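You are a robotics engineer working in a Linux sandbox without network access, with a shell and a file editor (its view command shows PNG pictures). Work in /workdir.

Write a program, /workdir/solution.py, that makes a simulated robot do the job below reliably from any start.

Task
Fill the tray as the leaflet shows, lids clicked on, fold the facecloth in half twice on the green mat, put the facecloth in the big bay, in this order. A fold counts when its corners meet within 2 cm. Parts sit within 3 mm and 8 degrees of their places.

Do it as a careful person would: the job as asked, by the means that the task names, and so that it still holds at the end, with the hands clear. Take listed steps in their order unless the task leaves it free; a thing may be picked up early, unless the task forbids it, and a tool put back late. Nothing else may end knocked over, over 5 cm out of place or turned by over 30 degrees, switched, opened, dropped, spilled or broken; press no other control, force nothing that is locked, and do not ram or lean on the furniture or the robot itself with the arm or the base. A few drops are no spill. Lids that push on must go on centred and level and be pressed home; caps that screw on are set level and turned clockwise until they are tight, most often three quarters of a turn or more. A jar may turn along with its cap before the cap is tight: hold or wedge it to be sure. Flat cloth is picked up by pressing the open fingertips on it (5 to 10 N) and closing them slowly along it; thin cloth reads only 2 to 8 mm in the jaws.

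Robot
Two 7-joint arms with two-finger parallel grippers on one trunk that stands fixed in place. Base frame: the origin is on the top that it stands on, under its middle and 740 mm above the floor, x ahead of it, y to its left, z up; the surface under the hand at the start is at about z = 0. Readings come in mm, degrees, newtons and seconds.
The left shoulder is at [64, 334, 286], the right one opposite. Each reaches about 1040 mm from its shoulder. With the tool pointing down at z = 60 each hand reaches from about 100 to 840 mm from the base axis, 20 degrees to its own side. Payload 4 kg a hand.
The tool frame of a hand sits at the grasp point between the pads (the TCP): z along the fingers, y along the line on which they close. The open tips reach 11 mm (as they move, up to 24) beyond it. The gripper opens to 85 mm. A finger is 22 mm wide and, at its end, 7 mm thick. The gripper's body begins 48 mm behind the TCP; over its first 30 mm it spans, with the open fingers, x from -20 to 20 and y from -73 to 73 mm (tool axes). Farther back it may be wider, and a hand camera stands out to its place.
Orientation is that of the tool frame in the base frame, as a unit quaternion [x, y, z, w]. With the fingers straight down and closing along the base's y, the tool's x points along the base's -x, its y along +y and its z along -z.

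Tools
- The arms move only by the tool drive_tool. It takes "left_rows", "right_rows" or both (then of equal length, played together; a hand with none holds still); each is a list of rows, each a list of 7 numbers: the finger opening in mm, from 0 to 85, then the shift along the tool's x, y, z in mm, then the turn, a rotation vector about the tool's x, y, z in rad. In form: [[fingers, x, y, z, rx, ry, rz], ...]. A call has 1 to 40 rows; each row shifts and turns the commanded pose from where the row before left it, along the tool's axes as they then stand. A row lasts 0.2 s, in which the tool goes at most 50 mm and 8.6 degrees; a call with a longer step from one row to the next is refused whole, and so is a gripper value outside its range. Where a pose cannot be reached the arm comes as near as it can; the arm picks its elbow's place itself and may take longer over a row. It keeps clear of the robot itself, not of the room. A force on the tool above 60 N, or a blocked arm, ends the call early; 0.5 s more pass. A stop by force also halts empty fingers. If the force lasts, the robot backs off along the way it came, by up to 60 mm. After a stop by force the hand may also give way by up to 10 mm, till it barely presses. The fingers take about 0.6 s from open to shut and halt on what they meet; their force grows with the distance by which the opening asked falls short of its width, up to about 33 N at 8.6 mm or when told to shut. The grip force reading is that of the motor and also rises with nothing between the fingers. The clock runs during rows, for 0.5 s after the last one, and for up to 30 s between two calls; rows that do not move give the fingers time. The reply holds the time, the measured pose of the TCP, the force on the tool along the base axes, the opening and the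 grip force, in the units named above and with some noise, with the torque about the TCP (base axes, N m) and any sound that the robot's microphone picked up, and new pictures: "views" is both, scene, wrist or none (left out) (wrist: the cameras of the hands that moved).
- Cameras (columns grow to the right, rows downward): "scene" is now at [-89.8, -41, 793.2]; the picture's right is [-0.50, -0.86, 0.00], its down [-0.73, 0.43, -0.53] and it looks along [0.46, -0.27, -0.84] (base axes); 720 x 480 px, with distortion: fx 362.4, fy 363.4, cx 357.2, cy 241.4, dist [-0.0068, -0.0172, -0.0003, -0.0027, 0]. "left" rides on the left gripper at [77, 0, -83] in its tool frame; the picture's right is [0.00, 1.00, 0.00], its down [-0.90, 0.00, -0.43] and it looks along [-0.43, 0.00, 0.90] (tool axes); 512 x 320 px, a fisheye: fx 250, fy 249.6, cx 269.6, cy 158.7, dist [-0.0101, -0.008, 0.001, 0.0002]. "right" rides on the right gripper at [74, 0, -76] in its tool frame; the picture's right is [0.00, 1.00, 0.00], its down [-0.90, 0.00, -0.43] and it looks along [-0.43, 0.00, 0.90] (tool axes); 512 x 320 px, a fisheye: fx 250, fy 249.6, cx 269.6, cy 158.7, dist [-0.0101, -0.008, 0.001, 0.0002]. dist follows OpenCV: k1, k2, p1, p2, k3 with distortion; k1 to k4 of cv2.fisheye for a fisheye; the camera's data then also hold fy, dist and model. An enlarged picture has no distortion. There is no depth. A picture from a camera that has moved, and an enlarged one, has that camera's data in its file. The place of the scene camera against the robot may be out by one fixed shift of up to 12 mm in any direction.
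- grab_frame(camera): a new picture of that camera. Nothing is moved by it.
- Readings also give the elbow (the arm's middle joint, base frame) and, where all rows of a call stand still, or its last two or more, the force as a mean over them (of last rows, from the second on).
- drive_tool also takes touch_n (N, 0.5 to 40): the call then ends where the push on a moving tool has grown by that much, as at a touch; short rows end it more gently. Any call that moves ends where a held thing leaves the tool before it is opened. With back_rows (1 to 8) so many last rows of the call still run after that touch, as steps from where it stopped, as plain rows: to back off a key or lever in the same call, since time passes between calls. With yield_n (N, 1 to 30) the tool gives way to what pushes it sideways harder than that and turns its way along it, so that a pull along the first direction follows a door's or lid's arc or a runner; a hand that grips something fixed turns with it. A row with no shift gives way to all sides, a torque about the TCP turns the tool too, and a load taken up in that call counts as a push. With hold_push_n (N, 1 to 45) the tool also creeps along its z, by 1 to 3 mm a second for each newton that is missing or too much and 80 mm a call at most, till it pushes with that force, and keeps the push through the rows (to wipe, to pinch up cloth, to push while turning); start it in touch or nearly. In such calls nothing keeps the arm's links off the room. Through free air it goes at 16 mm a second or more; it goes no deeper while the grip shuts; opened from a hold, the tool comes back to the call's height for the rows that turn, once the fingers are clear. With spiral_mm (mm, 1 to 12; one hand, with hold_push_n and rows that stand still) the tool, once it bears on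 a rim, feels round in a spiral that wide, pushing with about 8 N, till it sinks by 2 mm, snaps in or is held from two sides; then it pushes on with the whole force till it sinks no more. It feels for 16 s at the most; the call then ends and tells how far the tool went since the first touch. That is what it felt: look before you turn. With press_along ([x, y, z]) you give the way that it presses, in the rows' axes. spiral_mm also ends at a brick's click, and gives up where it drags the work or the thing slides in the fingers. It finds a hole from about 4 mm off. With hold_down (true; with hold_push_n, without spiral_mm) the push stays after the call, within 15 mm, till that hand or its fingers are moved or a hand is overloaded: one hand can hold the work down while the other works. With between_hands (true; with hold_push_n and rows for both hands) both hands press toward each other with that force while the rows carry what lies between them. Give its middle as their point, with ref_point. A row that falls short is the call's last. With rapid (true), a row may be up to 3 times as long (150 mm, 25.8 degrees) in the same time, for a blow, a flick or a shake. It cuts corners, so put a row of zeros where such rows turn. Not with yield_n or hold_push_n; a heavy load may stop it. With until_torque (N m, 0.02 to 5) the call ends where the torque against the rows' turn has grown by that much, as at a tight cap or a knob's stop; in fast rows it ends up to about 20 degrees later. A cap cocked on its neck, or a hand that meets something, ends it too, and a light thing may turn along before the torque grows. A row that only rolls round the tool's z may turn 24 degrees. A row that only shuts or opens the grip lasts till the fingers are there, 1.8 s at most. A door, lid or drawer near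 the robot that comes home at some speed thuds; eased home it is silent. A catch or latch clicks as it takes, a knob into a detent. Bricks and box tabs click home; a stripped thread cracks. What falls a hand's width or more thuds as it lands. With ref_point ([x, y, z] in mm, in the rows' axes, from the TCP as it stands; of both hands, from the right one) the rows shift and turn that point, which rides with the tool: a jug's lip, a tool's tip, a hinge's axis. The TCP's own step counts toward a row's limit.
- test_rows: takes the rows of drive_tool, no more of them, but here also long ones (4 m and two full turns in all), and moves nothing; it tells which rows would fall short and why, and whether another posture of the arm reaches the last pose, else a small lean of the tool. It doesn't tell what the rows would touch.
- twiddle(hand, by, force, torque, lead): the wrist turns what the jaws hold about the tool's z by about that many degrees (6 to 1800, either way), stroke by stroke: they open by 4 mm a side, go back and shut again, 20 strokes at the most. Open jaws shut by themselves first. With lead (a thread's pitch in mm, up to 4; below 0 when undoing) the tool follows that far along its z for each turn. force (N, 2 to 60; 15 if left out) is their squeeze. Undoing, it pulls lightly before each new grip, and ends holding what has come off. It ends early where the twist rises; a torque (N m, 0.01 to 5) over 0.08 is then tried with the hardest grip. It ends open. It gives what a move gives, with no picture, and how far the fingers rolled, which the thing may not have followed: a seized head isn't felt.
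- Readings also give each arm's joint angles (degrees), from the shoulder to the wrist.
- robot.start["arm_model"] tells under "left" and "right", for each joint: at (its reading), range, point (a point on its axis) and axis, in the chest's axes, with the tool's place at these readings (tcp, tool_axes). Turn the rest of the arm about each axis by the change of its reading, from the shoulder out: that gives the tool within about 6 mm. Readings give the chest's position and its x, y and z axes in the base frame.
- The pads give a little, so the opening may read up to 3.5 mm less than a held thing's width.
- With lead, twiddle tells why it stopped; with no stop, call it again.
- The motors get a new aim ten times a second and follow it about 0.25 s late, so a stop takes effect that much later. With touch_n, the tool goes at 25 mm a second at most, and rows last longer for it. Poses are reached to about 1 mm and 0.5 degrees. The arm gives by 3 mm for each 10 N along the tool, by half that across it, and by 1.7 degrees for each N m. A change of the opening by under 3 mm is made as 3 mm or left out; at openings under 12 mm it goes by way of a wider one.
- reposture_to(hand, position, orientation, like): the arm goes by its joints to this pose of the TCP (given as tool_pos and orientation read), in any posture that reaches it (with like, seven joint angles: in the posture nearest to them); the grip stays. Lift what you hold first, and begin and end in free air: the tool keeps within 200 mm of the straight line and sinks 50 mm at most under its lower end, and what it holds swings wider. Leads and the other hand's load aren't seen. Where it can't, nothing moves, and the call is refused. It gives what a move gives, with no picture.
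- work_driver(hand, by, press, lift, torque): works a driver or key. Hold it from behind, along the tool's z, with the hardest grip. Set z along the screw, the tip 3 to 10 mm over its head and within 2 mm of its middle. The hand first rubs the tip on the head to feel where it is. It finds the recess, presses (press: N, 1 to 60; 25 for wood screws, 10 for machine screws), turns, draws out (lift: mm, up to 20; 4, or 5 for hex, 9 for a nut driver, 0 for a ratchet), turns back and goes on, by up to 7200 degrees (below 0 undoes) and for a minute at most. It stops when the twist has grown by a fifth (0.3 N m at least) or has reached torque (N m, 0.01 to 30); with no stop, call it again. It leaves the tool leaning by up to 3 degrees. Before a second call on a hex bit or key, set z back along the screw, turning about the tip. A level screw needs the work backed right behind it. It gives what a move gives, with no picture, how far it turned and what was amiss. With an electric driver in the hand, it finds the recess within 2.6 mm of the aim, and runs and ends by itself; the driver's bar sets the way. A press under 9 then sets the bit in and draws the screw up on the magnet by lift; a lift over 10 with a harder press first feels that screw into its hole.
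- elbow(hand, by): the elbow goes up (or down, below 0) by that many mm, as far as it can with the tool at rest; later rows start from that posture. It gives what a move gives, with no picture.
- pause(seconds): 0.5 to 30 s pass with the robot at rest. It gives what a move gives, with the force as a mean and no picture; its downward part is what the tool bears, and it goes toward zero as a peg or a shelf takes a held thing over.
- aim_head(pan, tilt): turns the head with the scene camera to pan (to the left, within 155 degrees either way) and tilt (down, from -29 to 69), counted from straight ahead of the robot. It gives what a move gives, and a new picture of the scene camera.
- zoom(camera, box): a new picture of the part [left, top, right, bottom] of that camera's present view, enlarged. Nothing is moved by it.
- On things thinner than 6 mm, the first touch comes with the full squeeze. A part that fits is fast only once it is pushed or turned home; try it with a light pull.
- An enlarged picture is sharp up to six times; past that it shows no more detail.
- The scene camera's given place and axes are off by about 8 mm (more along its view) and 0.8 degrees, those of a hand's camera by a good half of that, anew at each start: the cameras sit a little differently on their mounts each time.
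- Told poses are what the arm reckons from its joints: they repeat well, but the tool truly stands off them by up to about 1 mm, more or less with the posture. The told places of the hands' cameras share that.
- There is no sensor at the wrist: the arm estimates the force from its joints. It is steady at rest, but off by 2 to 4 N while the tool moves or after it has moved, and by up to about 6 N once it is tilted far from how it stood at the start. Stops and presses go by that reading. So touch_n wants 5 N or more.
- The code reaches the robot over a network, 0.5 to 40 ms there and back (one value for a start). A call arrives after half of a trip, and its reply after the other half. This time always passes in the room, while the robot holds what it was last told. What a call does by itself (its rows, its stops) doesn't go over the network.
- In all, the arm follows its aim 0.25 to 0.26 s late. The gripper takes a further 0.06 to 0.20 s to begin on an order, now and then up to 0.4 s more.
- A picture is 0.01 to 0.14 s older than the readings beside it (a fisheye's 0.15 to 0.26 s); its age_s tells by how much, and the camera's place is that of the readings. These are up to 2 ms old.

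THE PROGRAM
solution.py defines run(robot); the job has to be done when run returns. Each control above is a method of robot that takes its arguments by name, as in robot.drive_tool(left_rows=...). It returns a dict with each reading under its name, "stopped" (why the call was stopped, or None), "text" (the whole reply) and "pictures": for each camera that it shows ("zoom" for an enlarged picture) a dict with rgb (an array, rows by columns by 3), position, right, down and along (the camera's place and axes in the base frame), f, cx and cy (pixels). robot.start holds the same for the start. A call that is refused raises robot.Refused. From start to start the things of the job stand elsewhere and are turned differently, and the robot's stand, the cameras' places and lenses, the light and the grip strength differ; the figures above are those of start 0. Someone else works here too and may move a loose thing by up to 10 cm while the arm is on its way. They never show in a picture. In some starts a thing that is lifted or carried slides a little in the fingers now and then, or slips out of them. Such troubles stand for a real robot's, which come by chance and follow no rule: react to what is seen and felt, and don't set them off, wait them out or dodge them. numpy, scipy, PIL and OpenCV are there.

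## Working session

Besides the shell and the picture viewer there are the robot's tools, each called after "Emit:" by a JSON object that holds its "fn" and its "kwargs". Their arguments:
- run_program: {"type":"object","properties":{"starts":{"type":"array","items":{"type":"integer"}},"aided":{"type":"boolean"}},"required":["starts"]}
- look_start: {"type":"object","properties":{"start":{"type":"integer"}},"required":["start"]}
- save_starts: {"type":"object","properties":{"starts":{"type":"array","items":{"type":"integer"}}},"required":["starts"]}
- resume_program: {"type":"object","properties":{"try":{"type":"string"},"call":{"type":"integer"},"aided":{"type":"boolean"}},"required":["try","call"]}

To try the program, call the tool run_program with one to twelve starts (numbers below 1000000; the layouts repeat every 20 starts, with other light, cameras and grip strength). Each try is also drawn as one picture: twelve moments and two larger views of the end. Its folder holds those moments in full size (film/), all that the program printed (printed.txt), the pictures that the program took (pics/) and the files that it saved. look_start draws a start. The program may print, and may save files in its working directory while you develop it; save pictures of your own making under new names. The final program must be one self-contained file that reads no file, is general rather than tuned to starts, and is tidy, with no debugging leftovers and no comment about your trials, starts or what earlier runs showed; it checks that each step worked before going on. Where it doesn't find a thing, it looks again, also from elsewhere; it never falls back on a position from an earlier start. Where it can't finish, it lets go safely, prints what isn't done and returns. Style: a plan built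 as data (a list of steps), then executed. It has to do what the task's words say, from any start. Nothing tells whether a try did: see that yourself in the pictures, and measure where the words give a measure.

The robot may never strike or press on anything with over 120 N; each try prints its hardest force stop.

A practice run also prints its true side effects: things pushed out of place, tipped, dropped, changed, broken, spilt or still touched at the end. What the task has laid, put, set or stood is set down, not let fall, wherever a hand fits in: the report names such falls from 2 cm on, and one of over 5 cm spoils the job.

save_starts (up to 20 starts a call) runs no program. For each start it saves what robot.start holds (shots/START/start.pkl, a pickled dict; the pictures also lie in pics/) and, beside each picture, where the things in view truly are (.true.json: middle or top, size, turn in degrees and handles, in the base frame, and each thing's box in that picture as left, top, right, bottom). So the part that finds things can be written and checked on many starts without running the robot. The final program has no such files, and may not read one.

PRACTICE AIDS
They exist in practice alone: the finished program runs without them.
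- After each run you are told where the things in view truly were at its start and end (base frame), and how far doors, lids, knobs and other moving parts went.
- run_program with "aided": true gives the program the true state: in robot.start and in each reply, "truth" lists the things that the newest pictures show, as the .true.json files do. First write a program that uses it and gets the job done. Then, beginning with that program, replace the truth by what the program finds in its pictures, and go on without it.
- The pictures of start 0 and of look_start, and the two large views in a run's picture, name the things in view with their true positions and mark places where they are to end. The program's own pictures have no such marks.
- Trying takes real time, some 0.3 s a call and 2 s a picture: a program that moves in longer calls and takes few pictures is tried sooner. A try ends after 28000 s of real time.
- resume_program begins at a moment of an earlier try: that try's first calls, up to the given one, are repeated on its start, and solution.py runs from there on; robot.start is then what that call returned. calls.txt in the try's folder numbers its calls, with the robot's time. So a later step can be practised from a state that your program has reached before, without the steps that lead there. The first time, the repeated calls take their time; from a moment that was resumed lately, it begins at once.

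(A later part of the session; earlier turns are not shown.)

```bash
cd /workdir && cut -c1-200 runs/012_start6/log.txt
```

```text
spot tray 0.75 0.59 0.47 0.44 0.35 TRUE[-4.2 -3.4 0.] yaw 0 tilt 0/0
spot tray 0.77 0.57 0.46 0.44 0.37 TRUE[-4.3 -3.3 0.] yaw 0 tilt 0/0
mount [-4.1 -1.9 2.8 0.2 0. 0.1] 0.73 [399.8 -484.5 0.] -44.66 [16. 24. 525.3]
find_tray 30.8 47.21
spot wash set leaflet 0.46 0.43 0.37 0.36 0.37 TRUE[-6.1 -5.9 -1.] yaw 1 tilt 0/0
find_leaflet 37.2 64.7
spot brush holder 0.58 0.60 0.49 0.46 0.23 TRUE[1. -0.5 -0.] yaw -1 tilt 0/0
spot soap case 0.74 0.57 0.48 0.46 0.41 TRUE[3.8 -1.2 -0.5] yaw -1 tilt 0/0
spot soap case lid 0.80 0.29 0.16 TRUE[-0.2 -0. -0.1] yaw 0 tilt 0/0
spot toothbrush cap 0.75 0.28 0.14 0.09 TRUE[0.3 -0.4 -0.2] yaw -0 tilt 0/0
spot toothpaste tube 0.69 0.64 0.58 0.55 TRUE[0.1 1.1 0.] yaw -1 tilt 0/0
spot balm stick 0.52 0.48 TRUE[1. -0.5 0.] yaw 0 tilt 0/0
spot balm cap 0.77 0.41 TRUE[1.3 0.5 -0.3] yaw 0 tilt 0/0
spot soap bar 0.68 0.42 0.40 0.39 0.35 TRUE[-0.5 -0.5 -0.4] yaw 1 tilt 0/0
find_parts 58.1 131.16
  # 27 the left upper arm leant on something, up to 12 N : 
watcher [-1.4 -0.2 -3.3 -0.1 0.2 0.1] 0.58 [6.5 19.1 532.9] [30.2 79.1 -66. 132.2 -2.3 -84. 65.6]
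post_watcher 93.8 162.72
soap case 30 93.8
  plan 6.62 False
  measure soap case 0.72 d[-2.9 0.2 -0.] r[0. 0. 1.4] TRUE[0.8 -1. -0.5] yaw 0 tilt 0/0
  measure soap case 0.69 d[-0.1 -0. -0.] r[0. 0. 0.] TRUE[0.8 -1. -0.5] yaw 0 tilt 0/0
  in hand 2.9 0.7 0.7 d[1.5 -0.1 -0.4] r[1. -0.3 -0.2] TRUE[1.2 -0.9 0.1] yaw 0 tilt 0/1
  measure tray 0.7 d[0. -0. -0.] r[0. -0. 0.] TRUE[-0.2 -0.5 -0.] yaw 0 tilt 0/0
  down True 0.0 [0. 0.2 0.7] [-0.7 -1.1 1.6]
  measure soap case 0.72 d[-0. 0.2 0.4] r[0. 0.1 0.3] TRUE[0.3 -0.9 -0.1] yaw 1 tilt 0/0
  seated d[-0. 0.2 0.4] r[0. 0.1 0.3]
soap bar 52 121.1
  plan 23.28 False
  measure soap bar 0.57 d[0.5 0.1 -0.] r[0. -0. -0.3] TRUE[-0. -0.4 -0.4] yaw 0 tilt 0/0
  measure soap bar 0.05 d[0. 0. -0.] r[0. -0. -0.] TRUE[17. 80.6 -0.4] yaw -4 tilt 0/0
spot soap bar 0.67 0.41 0.39 0.40 0.34 TRUE[0.8 -0.7 -0.4] yaw 0 tilt 0/0
soap bar 60 140.9
  plan 22.59 False
  measure soap bar 0.58 d[-0.5 0.2 -0.] r[0. -0. 0.1] TRUE[0.3 -0.5 -0.4] yaw 1 tilt 0/0
  measure soap bar 0.5 d[0. 0.1 -0.] r[0. -0. 0.] TRUE[0.3 -0.4 -0.4] yaw 1 tilt 0/0
  in hand 38.7 0.65 0.65 d[1.3 -0.8 0.5] r[2.6 -0.4 -0.5] TRUE[0.6 -0.6 0.7] yaw 0 tilt 0/3
  measure tray 0.71 d[-0.2 0.3 0.] r[0. 0. 0.] TRUE[-0.3 -0.2 -0.] yaw 0 tilt 0/0
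  measure soap case 0.67 d[0.1 -0. 0.2] r[0.5 -0. -0.1] TRUE[0.3 -0.7 0.1] yaw 1 tilt 0/0
  down False 5.5 [0.2 -0.1 5.8] [0.6 0.4 0.7]
  measure soap bar 0.63 d[-0.4 2.2 -0.3] r[1.4 -2. 0.8] TRUE[0.5 -0.8 -0.1] yaw 0 tilt 0/3
  seated d[-0.4 2.2 -0.3] r[1.4 -2. 0.8]
soap case lid 83 176.1
  plan inf False
soap case lid 83 176.1
  plan inf False
soap case lid 83 176.1
  plan inf False
soap case lid 83 176.1
  plan inf False
FAILED the soap case lid does not sit in its place
pocket comb 83 176.1
  plan 30.25 False
  measure brush holder 0.64 d[0.4 -0.8 0.] r[0. -0. 0.3] TRUE[1.1 -0.7 -0.] yaw 0 tilt 0/0
  measure brush holder 0.59 d[-0.1 0. 0.] r[-0. -0. 0.] TRUE[0.9 -0.6 -0.] yaw 0 tilt 0/0
  in hand 4.0 0.48 0.48 d[1. -0. -1.4] r[-0.3 0.7 -0.5] TRUE[0.6 -0.7 1.2] yaw 0 tilt 0/1
  measure tray 0.7 d[0.2 -0.1 -0.] r[0. -0. 0.] TRUE[-0.1 -0.3 -0.] yaw 0 tilt 0/0
  down True 0.0 [-0.9 0.4 10.7] [0.7 0.9 2.3]
  # 100 the right tool went since the first touch : [-3.0, 0.6, -1.1]
  SPIRAL [-4. 0.9 0.3] [-1.6 0.8 4.3]
  measure pocket comb 0.47 d[-0.1 -1.5 0.6] r[-0.1 -0.1 0.3] TRUE[4.4 -3.4 0.6] yaw 1 tilt 0/0
  seated d[-0.1 -1.5 0.6] r[-0.1 -0.1 0.3]
toothbrush 105 232.7
  plan 3.49 False
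  measure toothbrush 0.68 d[-0.7 0.2 0.2] r[-0.4 0.5 -0.2] TRUE[0.2 0.1 -0.3] yaw 0 tilt 0/1
  measure toothbrush 0.64 d[-0.2 -0.7 -0.5] r[-0.1 0.1 -2.2] TRUE[0.1 -0.6 -0.8] yaw -2 tilt 0/1
  in hand 10.0 0.64 0.64 d[-0.1 0.4 -0.9] r[0.2 0.2 1.2] TRUE[0.4 -0.1 -0.3] yaw -1 tilt 0/0
  measure tray 0.59 d[-0.1 -4.2 -0.] r[0. -0. -0.7] TRUE[4.8 -4.4 -0.] yaw 1 tilt 0/0
  down True 0.0 [-0.6 0.6 26.1] [-0.6 0.1 1.2]
  # 125 the right tool went since the first touch : [1.2, 2.4, -0.5]
  SPIRAL [0.9 2.6 25.6] [-2.5 -1.4 9.3]
  in hand 10.0 0.63 0.63 d[-2.3 0.5 -0.5] r[-0. -1.3 0.7] TRUE[0.8 -0.4 -0.5] yaw -3 tilt 1/1
  measure tray 0.59 d[0.1 -0.1 -0.] r[0. -0. 0.] TRUE[4.9 -4.5 -0.] yaw 1 tilt 0/0
  down True 0.0 [0.3 0.4 25.9] [-1.2 0.6 0.6]
  # 136 the right tool went since the first touch : [1.3, 2.5, -0.3]
  SPIRAL [1.8 2.9 25.5] [-3.8 -0.9 7.7]
  in hand 10.0 0.63 0.64 d[-3. -0.6 -0.1] r[0.1 -1.6 0.5] TRUE[0.6 -0.1 -0.1] yaw -3 tilt 1/2
  measure tray 0.59 d[0. 0.1 -0.] r[0. -0. 0.] TRUE[3.9 -4.4 -0.] yaw 1 tilt 0/0
  down True 0.0 [-0. 0.2 25.6] [-0.7 0.9 0.2]
  # 145 the right tool went since the first touch : [2.3, -2.3, -0.3]
  SPIRAL [2.5 -2.7 25.4] [-1.5 2.6 7.7]
  in hand 9.6 0.63 0.63 d[-2.9 -0.2 -0.9] r[0.1 -1.8 0.1] TRUE[1.1 -0.4 -0.4] yaw -2 tilt 2/2
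  measure tray 0.59 d[0. -0.1 -0.] r[0. -0. 0.] TRUE[4. -4.5 -0.] yaw 1 tilt 0/0
  down True 0.0 [0. 0.1 26.] [-0.3 -0.2 -0.7]
  # 156 the right tool went since the first touch : [2.0, -0.5, -0.3]
  SPIRAL [2.3 -0.4 25.6] [-1.5 3.6 8.]
  in hand 9.6 0.59 0.59 d[-0.9 -1.2 -0.4] r[0.3 0.1 -0.5] TRUE[0.1 -0.1 -0.3] yaw -2 tilt 1/0
  measure tray 0.57 d[0.7 -0.1 -0.] r[0. -0. 0.1] TRUE[4.6 -4.6 -0.] yaw 1 tilt 0/0
  down True 0.0 [0.4 -0.4 0.1] [0.5 0.5 0.4]
toothbrush 168 358.4
  plan 1.11 False
  measure toothbrush 0.67 d[-1. 0.1 0.3] r[0.7 0.3 2.9] TRUE[0.6 -0.8 -0.2] yaw 1 tilt 0/1
  measure toothbrush 0.65 d[0.2 -0.3 0.3] r[-0.4 -0.1 -0.8] TRUE[0.7 -0.7 0.2] yaw -0 tilt 0/0
  in hand 10.0 0.63 0.63 d[0.8 0.7 2.8] r[0.2 0.3 0.6] TRUE[1.3 -0.5 0.7] yaw -1 tilt 1/0
  measure tray 0.58 d[-0.4 -0. -0.] r[0. -0. -0.1] TRUE[4.2 -4.6 -0.] yaw 1 tilt 0/0
  down True 0.0 [-0.6 -0. 27.] [0.4 0.5 1.3]
  # 186 the right tool went since the first touch : [1.8, 2.6, -0.6]
  SPIRAL [1.6 2.4 26.1] [-2.5 1.3 8.6]
  in hand 10.0 0.64 0.64 d[-3.9 -0.4 -0.1] r[-0.2 -1.9 0.] TRUE[0.9 -0.6 0.1] yaw -1 tilt 2/2
  measure tray 0.59 d[-0.2 0.2 -0.] r[0. -0. -0.] TRUE[4. -4.4 -0.] yaw 1 tilt 0/0
  down True 0.0 [0.9 -0.1 26.3] [-1.8 0.1 1.3]
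  # 197 the right tool went since the first touch : [2.4, -1.8, -0.4]
  SPIRAL [3.3 -2.2 26.1] [-0.9 2.4 7.]
  in hand 10.0 0.63 0.63 d[-2.7 -0.1 -1.5] r[0.3 -2.1 0.3] TRUE[1.1 0.1 0.7] yaw -1 tilt 1/2
  measure tray 0.58 d[0.2 -0.2 -0.] r[0. -0. 0.1] TRUE[4.2 -4.5 -0.] yaw 1 tilt 0/0
  down True 0.0 [-0. -0.3 27.3] [0.8 0.1 0.6]
  # 208 the right tool went since the first touch : [3.5, -2.1, -0.4]
  SPIRAL [3.8 -2.2 27.] [-1. 1.8 5.8]
  in hand 10.0 0.64 0.64 d[-2.5 -0.1 0.6] r[0.1 -1.1 -0.3] TRUE[0.7 0.1 0.2] yaw -1 tilt 1/1
  measure tray 0.59 d[0.2 -0.1 -0.] r[0. -0. -0.] TRUE[4.4 -4.6 -0.] yaw 1 tilt 0/0
  down True 0.0 [-0.7 -0.2 26.1] [-0.5 0.9 1.2]
  # 219 the right tool went since the first touch : [2.1, 2.2, -0.5]
  SPIRAL [1.6 1.9 25.7] [-4.4 0.5 11.7]
  in hand 10.0 0.63 0.66 d[-3.7 -0.2 -0.1] r[-0. -2.3 1.4] TRUE[-0.4 -0.5 -1.] yaw -3 tilt 2/2
  measure tray 0.57 d[0.4 -0.2 -0.] r[0. -0. 0.1] TRUE[4.8 -4.8 -0.] yaw 1 tilt 0/0
  down False 0.0 [1.1 0.1 -0.6] [-0.8 0. 5.8]
toothbrush 231 485.3
  plan 1.13 False
  measure toothbrush 0.67 d[0.5 -0.3 0.1] r[0.4 0.5 2.7] TRUE[0.5 -0.1 -0.4] yaw 1 tilt 0/1
  measure toothbrush 0.65 d[0.1 -0. -0.1] r[-0. -0. 0.3] TRUE[0.5 -0.1 -0.5] yaw 1 tilt 0/1
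  in hand 10.0 0.62 0.62 d[-0.2 0.4 -2.1] r[0.1 0.1 0.4] TRUE[0.9 0.3 1.7] yaw 0 tilt 1/0
  measure tray 0.59 d[-0.5 0.2 -0.] r[0. -0. -0.] TRUE[4.3 -4.6 -0.] yaw 1 tilt 0/0
  down True 0.0 [0.6 0.6 27.4] [1. -0.3 0.7]
  # 248 the right tool went since the first touch : [-0.7, 3.5, -1.0]
  SPIRAL [-0.2 4.1 26.4] [-1.1 -2. 8.9]
  in hand 10.0 0.62 0.63 d[-3.1 0.7 -0.6] r[-0.2 -1.8 1.3] TRUE[1.4 -0.5 1.3] yaw -3 tilt 1/2
  measure tray 0.59 d[0.1 -0. -0.] r[0. -0. -0.] TRUE[4.4 -4.7 -0.] yaw 1 tilt 0/0
  down True 0.0 [0.3 0.2 27.2] [-0.7 0. 1.3]
  # 257 the right tool went since the first touch : [1.3, 2.2, -0.4]
  SPIRAL [1.6 2. 26.8] [-2.7 1.1 11.]
  in hand 10.0 0.63 0.63 d[-2.5 -0.7 0.7] r[0.3 -1. 0.5] TRUE[1.1 -0.7 -0.4] yaw -3 tilt 1/1
  measure tray 0.58 d[0.2 -0. -0.] r[0. -0. 0.] TRUE[4.6 -4.7 -0.] yaw 1 tilt 0/0
  down True 0.0 [0.3 0.2 26.] [-0.5 0.1 1.7]
  # 268 the right tool went since the first touch : [2.9, -2.2, -0.2]
  SPIRAL [3.1 -1.8 25.5] [-1.8 2. 6.4]
  in hand 9.6 0.62 0.61 d[-2.5 -0.3 -0.7] r[0.1 -1.5 0.4] TRUE[1. -0.5 -0.] yaw -2 tilt 1/1
  measure tray 0.59 d[0. -0. -0.] r[0. -0. 0.] TRUE[4.6 -4.7 -0.] yaw -0 tilt 0/0
  down True 0.0 [0.2 -0.9 26.] [-1.8 -0.8 0.6]
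  # 279 the right tool went since the first touch : [1.5, 2.3, -0.3]
  SPIRAL [2. 1.4 25.6] [-4.3 1.3 8.5]
  in hand 10.0 0.6 0.61 d[-1.8 -0.6 -0.4] r[0.2 -0.2 -0.8] TRUE[-0.3 0.3 -0.1] yaw -2 tilt 1/0
  measure tray 0.57 d[0.6 -0.1 -0.] r[0. -0. 0.] TRUE[5.1 -4.8 -0.] yaw -0 tilt 0/0
  down True 0.0 [0.6 0.3 0.] [-0.5 -0.6 0.3]
toothbrush 291 607.7
  plan 1.12 False
  measure toothbrush 0.68 d[1. 0.7 0.3] r[0.7 0.2 2.9] TRUE[1.1 -0.3 -0.2] yaw 1 tilt 0/1
  measure toothbrush 0.66 d[0.1 -0.3 0.2] r[-0.1 -0. -0.] TRUE[1.1 -0.5 0.1] yaw 1 tilt 0/1
  STOP 302 stopped in row 11 (right hand): the held thing left the tool; the commanded pose is now the measured one
  # 302 stopped in row 11 (right hand) : the held thing left the tool; the commanded pose is now the measured one
  SLIPPED [428.6 -507.4 170.7] {'name': 'toothbrush', 'centre': [432.0, -492.0, 68.0], 'size': [23.0, 23.0, 119.0], 'yaw': -122.0, 'tilt': 0, 'foot_top_z': [8.0, 127.0]}
spot toothbrush 0.17 0.22 0.11 0.20 0.16 TRUE[175.8 19.9 -8.5] yaw -122 tilt 0/0
spot toothbrush []
FAILED the toothbrush was not found again
toothbrush cap 317 642.8
  plan 0.06 False
  measure toothbrush cap 0.62 d[0.9 -0.1 -0.] r[0. 0. -6.8] TRUE[1.2 -0.5 -0.2] yaw -0 tilt 0/0
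  measure toothbrush cap 0.62 d[0. -0.2 -0.] r[0. 0. 6.8] TRUE[1.2 -0.7 -0.2] yaw 0 tilt 0/0
  in hand 23.7 0.75 0.75 d[-0. -0.4 0.] r[0.5 -0.7 -0.] TRUE[1.2 -1.2 -0.3] yaw -0 tilt 1/1
  measure tray 0.57 d[-0.1 -0.3 -0.] r[0. -0. 0.] TRUE[5.1 -5.1 -0.] yaw -0 tilt 0/0
  measure toothbrush 0.05 d[-0.5 0.2 0.] r[-0.2 -0.2 -0.] TRUE[-4.1 -15. -8.5] yaw 122 tilt 0/0
  down False 0.0 [-1.8 0.8 -8.3] [-1.4 1.3 0.]
  press [-0.5 -6.3 -49.] [-0.8 -8.3 17.7] 0
  measure toothbrush cap 0.09 d[3.4 -3.6 1.4] r[-3.8 -3.6 -14.5] TRUE[20.2 10.4 73.1] yaw 0 tilt 90/5
toothbrush cap 339 679.5
  plan 0.02 False
  measure toothbrush cap 0.15 d[-5.2 -0.6 -0.2] r[3. 0.9 4.3] TRUE[14. 9.4 71.6] yaw -0 tilt 90/3
spot tray []
spot tray 0.21 0.17 TRUE[-70.7 -202.2 0.] yaw -150 tilt 0/0
FAILED the tray was not found again
toothpaste tube 353 701.9
  plan 8.84 False
  measure toothpaste tube 0.59 d[0.2 -1. 0.] r[-0. -0. 1.3] TRUE[0.3 0.1 0.] yaw 0 tilt 0/0
  measure toothpaste tube 0.59 d[0.1 -0.1 0.] r[0. -0. -0.] TRUE[0.4 0. 0.] yaw 0 tilt 0/0
  in hand 15.2 0.53 0.51 d[0.7 -0.1 0.1] r[0.2 0.7 -0.5] TRUE[0.5 -0.8 -0.2] yaw 1 tilt 1/1
  measure tray 0.59 d[-0.9 1. -0.] r[0. -0. -0.2] TRUE[4.2 -4.1 -0.] yaw -0 tilt 0/0
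  down True 0.0 [-0.5 0.3 14.5] [-1.1 1.3 -0.4]
  STOP 373 stopped in row 3 (right hand): it sank and bears again, or is held from two sides; the commanded pose is now the measured one
  # 373 the right tool went since the first touch : [-1.0, 0.1, -12.9]
  # 373 stopped in row 3 (right hand) : it sank and bears again, or is held from two sides; the commanded pose is now the measured one
  SPIRAL [-0.9 0.8 1.3] [-0.7 1.4 1.6]
  measure toothpaste tube 0.38 d[-1.9 2.4 -0.2] r[-0.2 -0.9 -0.9] TRUE[2.4 -1.6 -0.4] yaw 1 tilt 0/1
toothpaste tube 378 751.6
  plan 0.01 False
  measure toothpaste tube 0.38 d[-4.2 4.6 0.] r[0.9 0.4 -1.1] TRUE[1.1 -0.3 -0.1] yaw 1 tilt 0/1
spot tray []
spot tray 0.21 0.20 TRUE[-72.4 -204.8 0.] yaw -150 tilt 0/0
FAILED the tray was not found again
balm stick 392 774.4
  plan 0.08 False
  measure balm stick 0.65 d[-0.8 -0.4 -0.] r[0. 0. 1.4] TRUE[0.3 -0.9 -0.] yaw -0 tilt 0/0
  measure balm stick 0.63 d[0.1 0.1 -0.] r[-0. 0. 3.1] TRUE[0.4 -0.8 -0.] yaw 0 tilt 0/0
  in hand 16.8 0.57 0.57 d[-0.4 -0.5 -0.6] r[0.1 -0.3 -0.2] TRUE[1.1 -0.6 0.7] yaw 0 tilt 0/1
  measure tray 0.56 d[0.6 -0.6 -0.] r[0. -0. 0.1] TRUE[4.8 -4.7 -0.] yaw -0 tilt 0/0
  down True 0.0 [0.1 -0.3 13.] [-0.4 1.6 1.]
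  STOP 409 stopped in row 3 (right hand): it sank and bears again, or is held from two sides; the commanded pose is now the measured one
  # 409 the right tool went since the first touch : [-4.5, 4.6, -11.9]
  # 409 stopped in row 3 (right hand) : it sank and bears again, or is held from two sides; the commanded pose is now the measured one
  SPIRAL [-4.5 4.1 0.9] [-1. 0.5 0.6]
  measure balm stick 0.37 d[-3.5 -0.1 -1.4] r[0. 0.8 14.] TRUE[1.8 -4.6 -1.5] yaw -0 tilt 0/1
balm stick 414 830.6
  plan 4.36 False
  measure balm stick 0.59 d[-4.9 4.6 -0.5] r[-0.5 -0.1 -10.6] TRUE[-0. 0.4 -0.6] yaw -0 tilt 0/0
  measure balm stick 0.57 d[0.3 0.2 -0.5] r[-0.1 -0.1 -0.3] TRUE[0.2 0.6 -1.1] yaw 0 tilt 0/1
  in hand 16.8 0.55 0.55 d[1. -0.7 -2.2] r[-0.5 -1.2 -0.4] TRUE[0.7 -0.5 1.2] yaw -0 tilt 1/1
  measure tray 0.55 d[0.1 0. -0.] r[0. -0. 0.] TRUE[4.8 -4.7 -0.] yaw -0 tilt 0/0
  down True 0.0 [0.1 0.7 12.9] [-0.7 -0.2 2.6]
  STOP 434 stopped in row 3 (right hand): it sank and bears again, or is held from two sides; the commanded pose is now the measured one
  # 434 the right tool went since the first touch : [-4.4, 4.4, -11.9]
  # 434 stopped in row 3 (right hand) : it sank and bears again, or is held from two sides; the commanded pose is now the measured one
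  SPIRAL [-3.9 4.9 1.1] [-0.2 0.7 0.5]
  measure balm stick 0.39 d[-2.6 -0.1 -1.4] r[-0.7 -0.1 -33.9] TRUE[2.6 -5.2 -1.5] yaw 0 tilt 0/1
balm stick 439 861.5
  plan 4.39 False
  measure balm stick 0.31 d[-5.6 -11. 1.6] r[-8.3 2.6 6.1] TRUE[0.4 -12.7 1.2] yaw -0 tilt 0/9
spot tray []
spot tray 0.21 0.21 0.20 TRUE[-71.4 -204.4 0.] yaw -150 tilt 0/0
FAILED the tray was not found again
balm cap 453 884.5
  plan 8.49 False
  measure balm cap 0.7 d[-0.4 -1. 0.] r[0. 0. 3.4] TRUE[0.9 -0.5 -0.3] yaw 0 tilt 0/0
  measure balm cap 0.5 d[-0.1 -0.1 0.] r[0. 0. 6.6] TRUE[0.8 -0.6 -0.3] yaw -0 tilt 0/0
  in hand 17.6 0.62 0.62 d[-0.2 -0.6 0.3] r[0. -1.6 0.] TRUE[0.2 -1.1 0.4] yaw -0 tilt 0/2
  measure tray 0.56 d[0. 0. -0.] r[0. -0. 0.] TRUE[4.9 -4.7 -0.] yaw -0 tilt 0/0
  measure balm stick 0.53 d[-2.5 0.3 -0.1] r[-0.2 -0.4 -0.1] TRUE[2.5 -5.2 -0.2] yaw -0 tilt 0/0
  down True 0.0 [1.3 -0.5 19.3] [0.2 -0.1 1.]
  # 470 the right tool went since the first touch : [1.3, -1.3, -0.3]
  SPIRAL [2.2 -1.5 18.8] [-1.1 1.4 6.9]
  in hand 17.6 0.64 0.64 d[-0.4 0.4 0.3] r[-0.1 -1.3 0.5] TRUE[1.2 -1.2 -0.3] yaw -0 tilt 0/1
  measure tray 0.55 d[-0.1 -0. -0.] r[0. -0. -0.] TRUE[4.8 -4.7 -0.] yaw -0 tilt 0/0
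  measure balm stick 0.58 d[-0.9 2. 0.1] r[-0.7 0.4 -0.] TRUE[0.7 -1.9 -0.1] yaw -0 tilt 0/1
  # 480 heard : snap
  down True 0.0 [-0.4 1.3 1.3] [-2.7 0.8 0.3]
  press [0.5 -1.9 -9.4] [-3.9 1.2 20.8] 0
  measure balm cap 0.52 d[0.5 -1.4 0.5] r[-1.7 -0.4 28.8] TRUE[0.9 -2.7 -0.9] yaw 0 tilt 0/3
  seated d[0.5 -1.4 0.5] r[-1.4 -1.3 -1.2]
END 965.7 2026.88
```

```bash
cd /workdir && wc -l src/*.py dev/*.py && cat build.py && cat src/a_base.py src/a_pictures.py
```

```text
  107 src/a_base.py
  109 src/a_pictures.py
  176 src/b_robot.py
  249 src/c_shapes.py
  242 src/d_fit.py
  195 src/e_bench.py
  273 src/f_parts.py
   43 dev/common.py
   23 dev/e1.py
   15 dev/e2.py
   25 dev/e3.py
   23 dev/e4.py
    9 dev/e5.py
   13 dev/e6.py
 1502 total
import sys,glob,re
src=''.join(open(f).read() for f in sorted(glob.glob('/workdir/src/*.py')))
open('/workdir/lib.py','w').write(src+'\ndef log(*a): print(*a)\n')
if len(sys.argv)>1:
    src+=open('/workdir/dev/common.py').read()+''.join(open(f).read() for f in sys.argv[1:])
else:
    src=''.join(l for l in src.splitlines(True) if not re.match(r'\s*log\(',l))
open('/workdir/solution.py','w').write(src)
compile(src,'solution.py','exec')
"""Packs a wash set: fills the tray, folds the facecloth twice and lays it in the big bay."""
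import functools
import itertools
from dataclasses import dataclass

import cv2
import numpy as np
from scipy import ndimage, optimize
from scipy.spatial.transform import Rotation

UP = np.array([0.0, 0.0, 1.0])


class StepFailed(Exception):
    """A step could not be done, or its check did not pass."""


# ---------------------------------------------------------------- geometry

def unit(v):
    v = np.asarray(v, float)
    return v / np.maximum(np.linalg.norm(v, axis=-1, keepdims=True), 1e-9)


def norm(v):
    return float(np.linalg.norm(v))


def wrap(angle, period=360.0):
    return (angle + period / 2) % period - period / 2


def heading(v):
    return float(np.degrees(np.arctan2(v[1], v[0])))


def toward(angle):
    return np.array([np.cos(np.radians(angle)), np.sin(np.radians(angle)), 0.0])


def at_height(p, z):
    return np.array([p[0], p[1], z], float)


def turn(vector):
    return Rotation.from_rotvec(vector).as_matrix()


def turn_z(angle):
    return turn(UP * np.radians(angle))


def turn_between(a, b):
    """The rotation vector, in the axes of a, that takes the axes a to the axes b."""
    return Rotation.from_matrix(a.T @ b).as_rotvec()


def hand_axes(facing, lean=0.0, lean_to=0.0):
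    """Fingers down with the camera toward `facing`; the wrist then leans by `lean` toward `lean_to`."""
    x = toward(facing)
    down = np.column_stack([x, np.cross(-UP, x), -UP])
    return turn(toward(lean_to + 90) * np.radians(lean)) @ down


def split_axes(axes):
    """A hand's axes as its facing and its lean (a rotation vector)."""
    axis = np.cross(-UP, axes[:, 2])
    lean = unit(axis) * np.arctan2(norm(axis), -axes[2, 2])
    return heading(turn(-lean) @ axes[:, 0]), lean


class Pose:
    """A place with axes. `pose @ x` takes points or another pose from its frame to the outer one."""

    def __init__(self, at=(0, 0, 0), axes=None):
        self.at = np.array(at, float)
        self.axes = np.eye(3) if axes is None else axes

    def __matmul__(self, other):
        if isinstance(other, Pose):
            return Pose(self @ other.at, self.axes @ other.axes)
        return np.asarray(other, float) @ self.axes.T + self.at

    @property
    def inverse(self):
        return Pose(-self.at @ self.axes, self.axes.T)

    @property
    def yaw(self):
        return heading(self.axes[:, 0])

    @property
    def tilt(self):
        return float(np.degrees(np.arccos(np.clip(self.axes[2, 2], -1, 1))))

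    def shifted(self, by):
        return Pose(self.at + by, self.axes)

    def raised(self, by):
        return self.shifted(UP * by)

    def angle_to(self, other):
        return float(np.degrees(norm(turn_between(self.axes, other.axes))))


def standing(x, y, z=0.0, yaw=0.0):
    return Pose((x, y, z), turn_z(yaw))


# ---------------------------------------------------------------- pictures

class View:
    """An undistorted picture of a hand's camera. Its pose follows that camera's mount correction."""

    def __init__(self, picture, hand):
        self.rgb = np.asarray(picture["rgb"], np.uint8)
        self.f = float(picture["f"])
        self.middle = np.array([picture["cx"], picture["cy"]], float)
        self.told_eye = np.array(picture["position"], float)
        self.told_axes = camera_axes(picture)
        self.mount, self.table_tint = hand.mount, hand.table_tint
        self.tool = Pose(hand.pose.at, self.told_axes @ hand.camera.axes.T)
        self.opening = hand.width
        self.other_hand = [body for h in (hand.rig.left, hand.rig.right) if h is not hand for body in h.bodies()]
        self.memo = {}

    @property
    def eye(self):
        return self.told_eye + self.told_axes @ self.mount[:3]

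    @property
    def axes(self):
        return self.told_axes @ turn(np.radians(self.mount[3:]))

    def project(self, points):
        local = (np.asarray(points, float) - self.eye) @ self.axes
        return local[..., :2] / np.maximum(local[..., 2:], 1e-3) * self.f + self.middle

    def rays(self, pixels):
        flat = (np.asarray(pixels, float) - self.middle) / self.f
        return unit(np.concatenate([flat, np.ones_like(flat[..., :1])], -1) @ self.axes.T)

    def on_level(self, pixels, z):
        rays, eye = self.rays(pixels), self.eye
        return eye + rays * (z - eye[2]) / np.minimum(rays[..., 2:], -1e-3)

    def frames(self, pixels, border=2):
        size = np.array(self.rgb.shape[1::-1])
        return np.all((pixels >= border) & (pixels <= size - 1 - border), -1)


def camera_axes(picture):
    return Rotation.from_matrix(np.column_stack([picture[k] for k in ("right", "down", "along")])).as_matrix()


def sample(image, pixels):
    """Bilinear values of an image at an array of (column, row) pixels."""
    flat = np.clip(pixels, -1e4, 1e4).astype(np.float32).reshape(-1, 2)
    grid = np.concatenate([flat, np.zeros((1024 - len(flat) % 1024, 2), np.float32)]).reshape(-1, 1024, 2)
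    values = cv2.remap(image, grid, None, cv2.INTER_LINEAR, borderMode=cv2.BORDER_REPLICATE)
    return values.reshape((-1,) + image.shape[2:])[:len(flat)].reshape(pixels.shape[:-1] + image.shape[2:])


def per_view(function):
    """Works a picture's derived map out only once."""
    @functools.wraps(function)
    def remembered(view, *arguments):
        if (function, arguments) not in view.memo:
            view.memo[function, arguments] = function(view, *arguments)
        return view.memo[function, arguments]
    return remembered


def tints(rgb):
    """Logs of red over green, of green over blue and of the brightness."""
    logs = np.log(cv2.GaussianBlur(rgb.astype(np.float32), (0, 0), 1) + 6)
    return np.dstack([logs[..., 0] - logs[..., 1], logs[..., 1] - logs[..., 2], logs.max(2)])


def usual_tint(rgb):
    """A first guess of the table's tint: the middle of the brighter half of a picture."""
    values = tints(np.asarray(rgb)).reshape(-1, 3)
    return np.median(values[values[:, 2] > np.median(values[:, 2])], 0)


# Each paint against the table: its palest tint, its deepest tint, a tolerance, and its range of brightness.
PAINTS = {
    "wood": ((0.14, 0.19), (0.25, 0.37), 0.06, (-1.3, 1.0)),
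    "brown": ((0.14, 0.08), (0.32, 0.26), 0.05, (-2.0, -0.2)),
    "horn": ((0.22, 0.10), (0.45, 0.32), 0.07, (-3.0, -0.7)),
    "teal": ((-0.3, 0.02), (-0.9, 0.09), 0.08, (-1.2, 1.0)),
    "mat": ((-0.26, -0.02), (-0.34, -0.02), 0.06, (-2.0, -0.4)),
    "cream": ((0.02, 0.05), (0.04, 0.10), 0.03, (0.0, 1.0)),
    "blue": ((-0.22, -0.33), (-0.7, -0.8), 0.09, (-1.6, 0.6)),
    "sky": ((-0.15, -0.17), (-0.3, -0.33), 0.05, (-0.9, 1.0)),
    "orange": ((0.21, 0.42), (0.4, 1.3), 0.07, (-0.8, 1.0)),
    "red": ((0.35, 0.0), (1.2, 0.0), 0.1, (-1.2, 1.0)),
    "white": ((-0.01, -0.04), (-0.02, -0.1), 0.05, (-0.6, 1.0)),
    "paper": ((-0.02, -0.1), (0.08, 0.08), 0.06, (-0.3, 1.0)),
    "": ((0.0, 0.0), (0.1, 0.1), 0.1, (-3.0, 1.0)),
}


@per_view
def tint_map(view):
    return tints(view.rgb) - view.table_tint.astype(np.float32)


@per_view
def paint_map(view, paint):
    """For each pixel, from 0 to 1, how much it looks like this paint."""
    pale, deep, tolerance, brightness = (np.float32(value) for value in PAINTS[paint])
    tint, light = tint_map(view)[..., :2] - pale, tint_map(view)[..., 2]
    share = np.clip(tint @ (deep - pale) / np.sum((deep - pale) ** 2), 0, 1)
    miss = np.sum((tint - share[..., None] * (deep - pale)) ** 2, -1) / tolerance ** 2
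    return np.exp(-0.5 * (miss + ((light - np.clip(light, *brightness)) / 0.35) ** 2))
```

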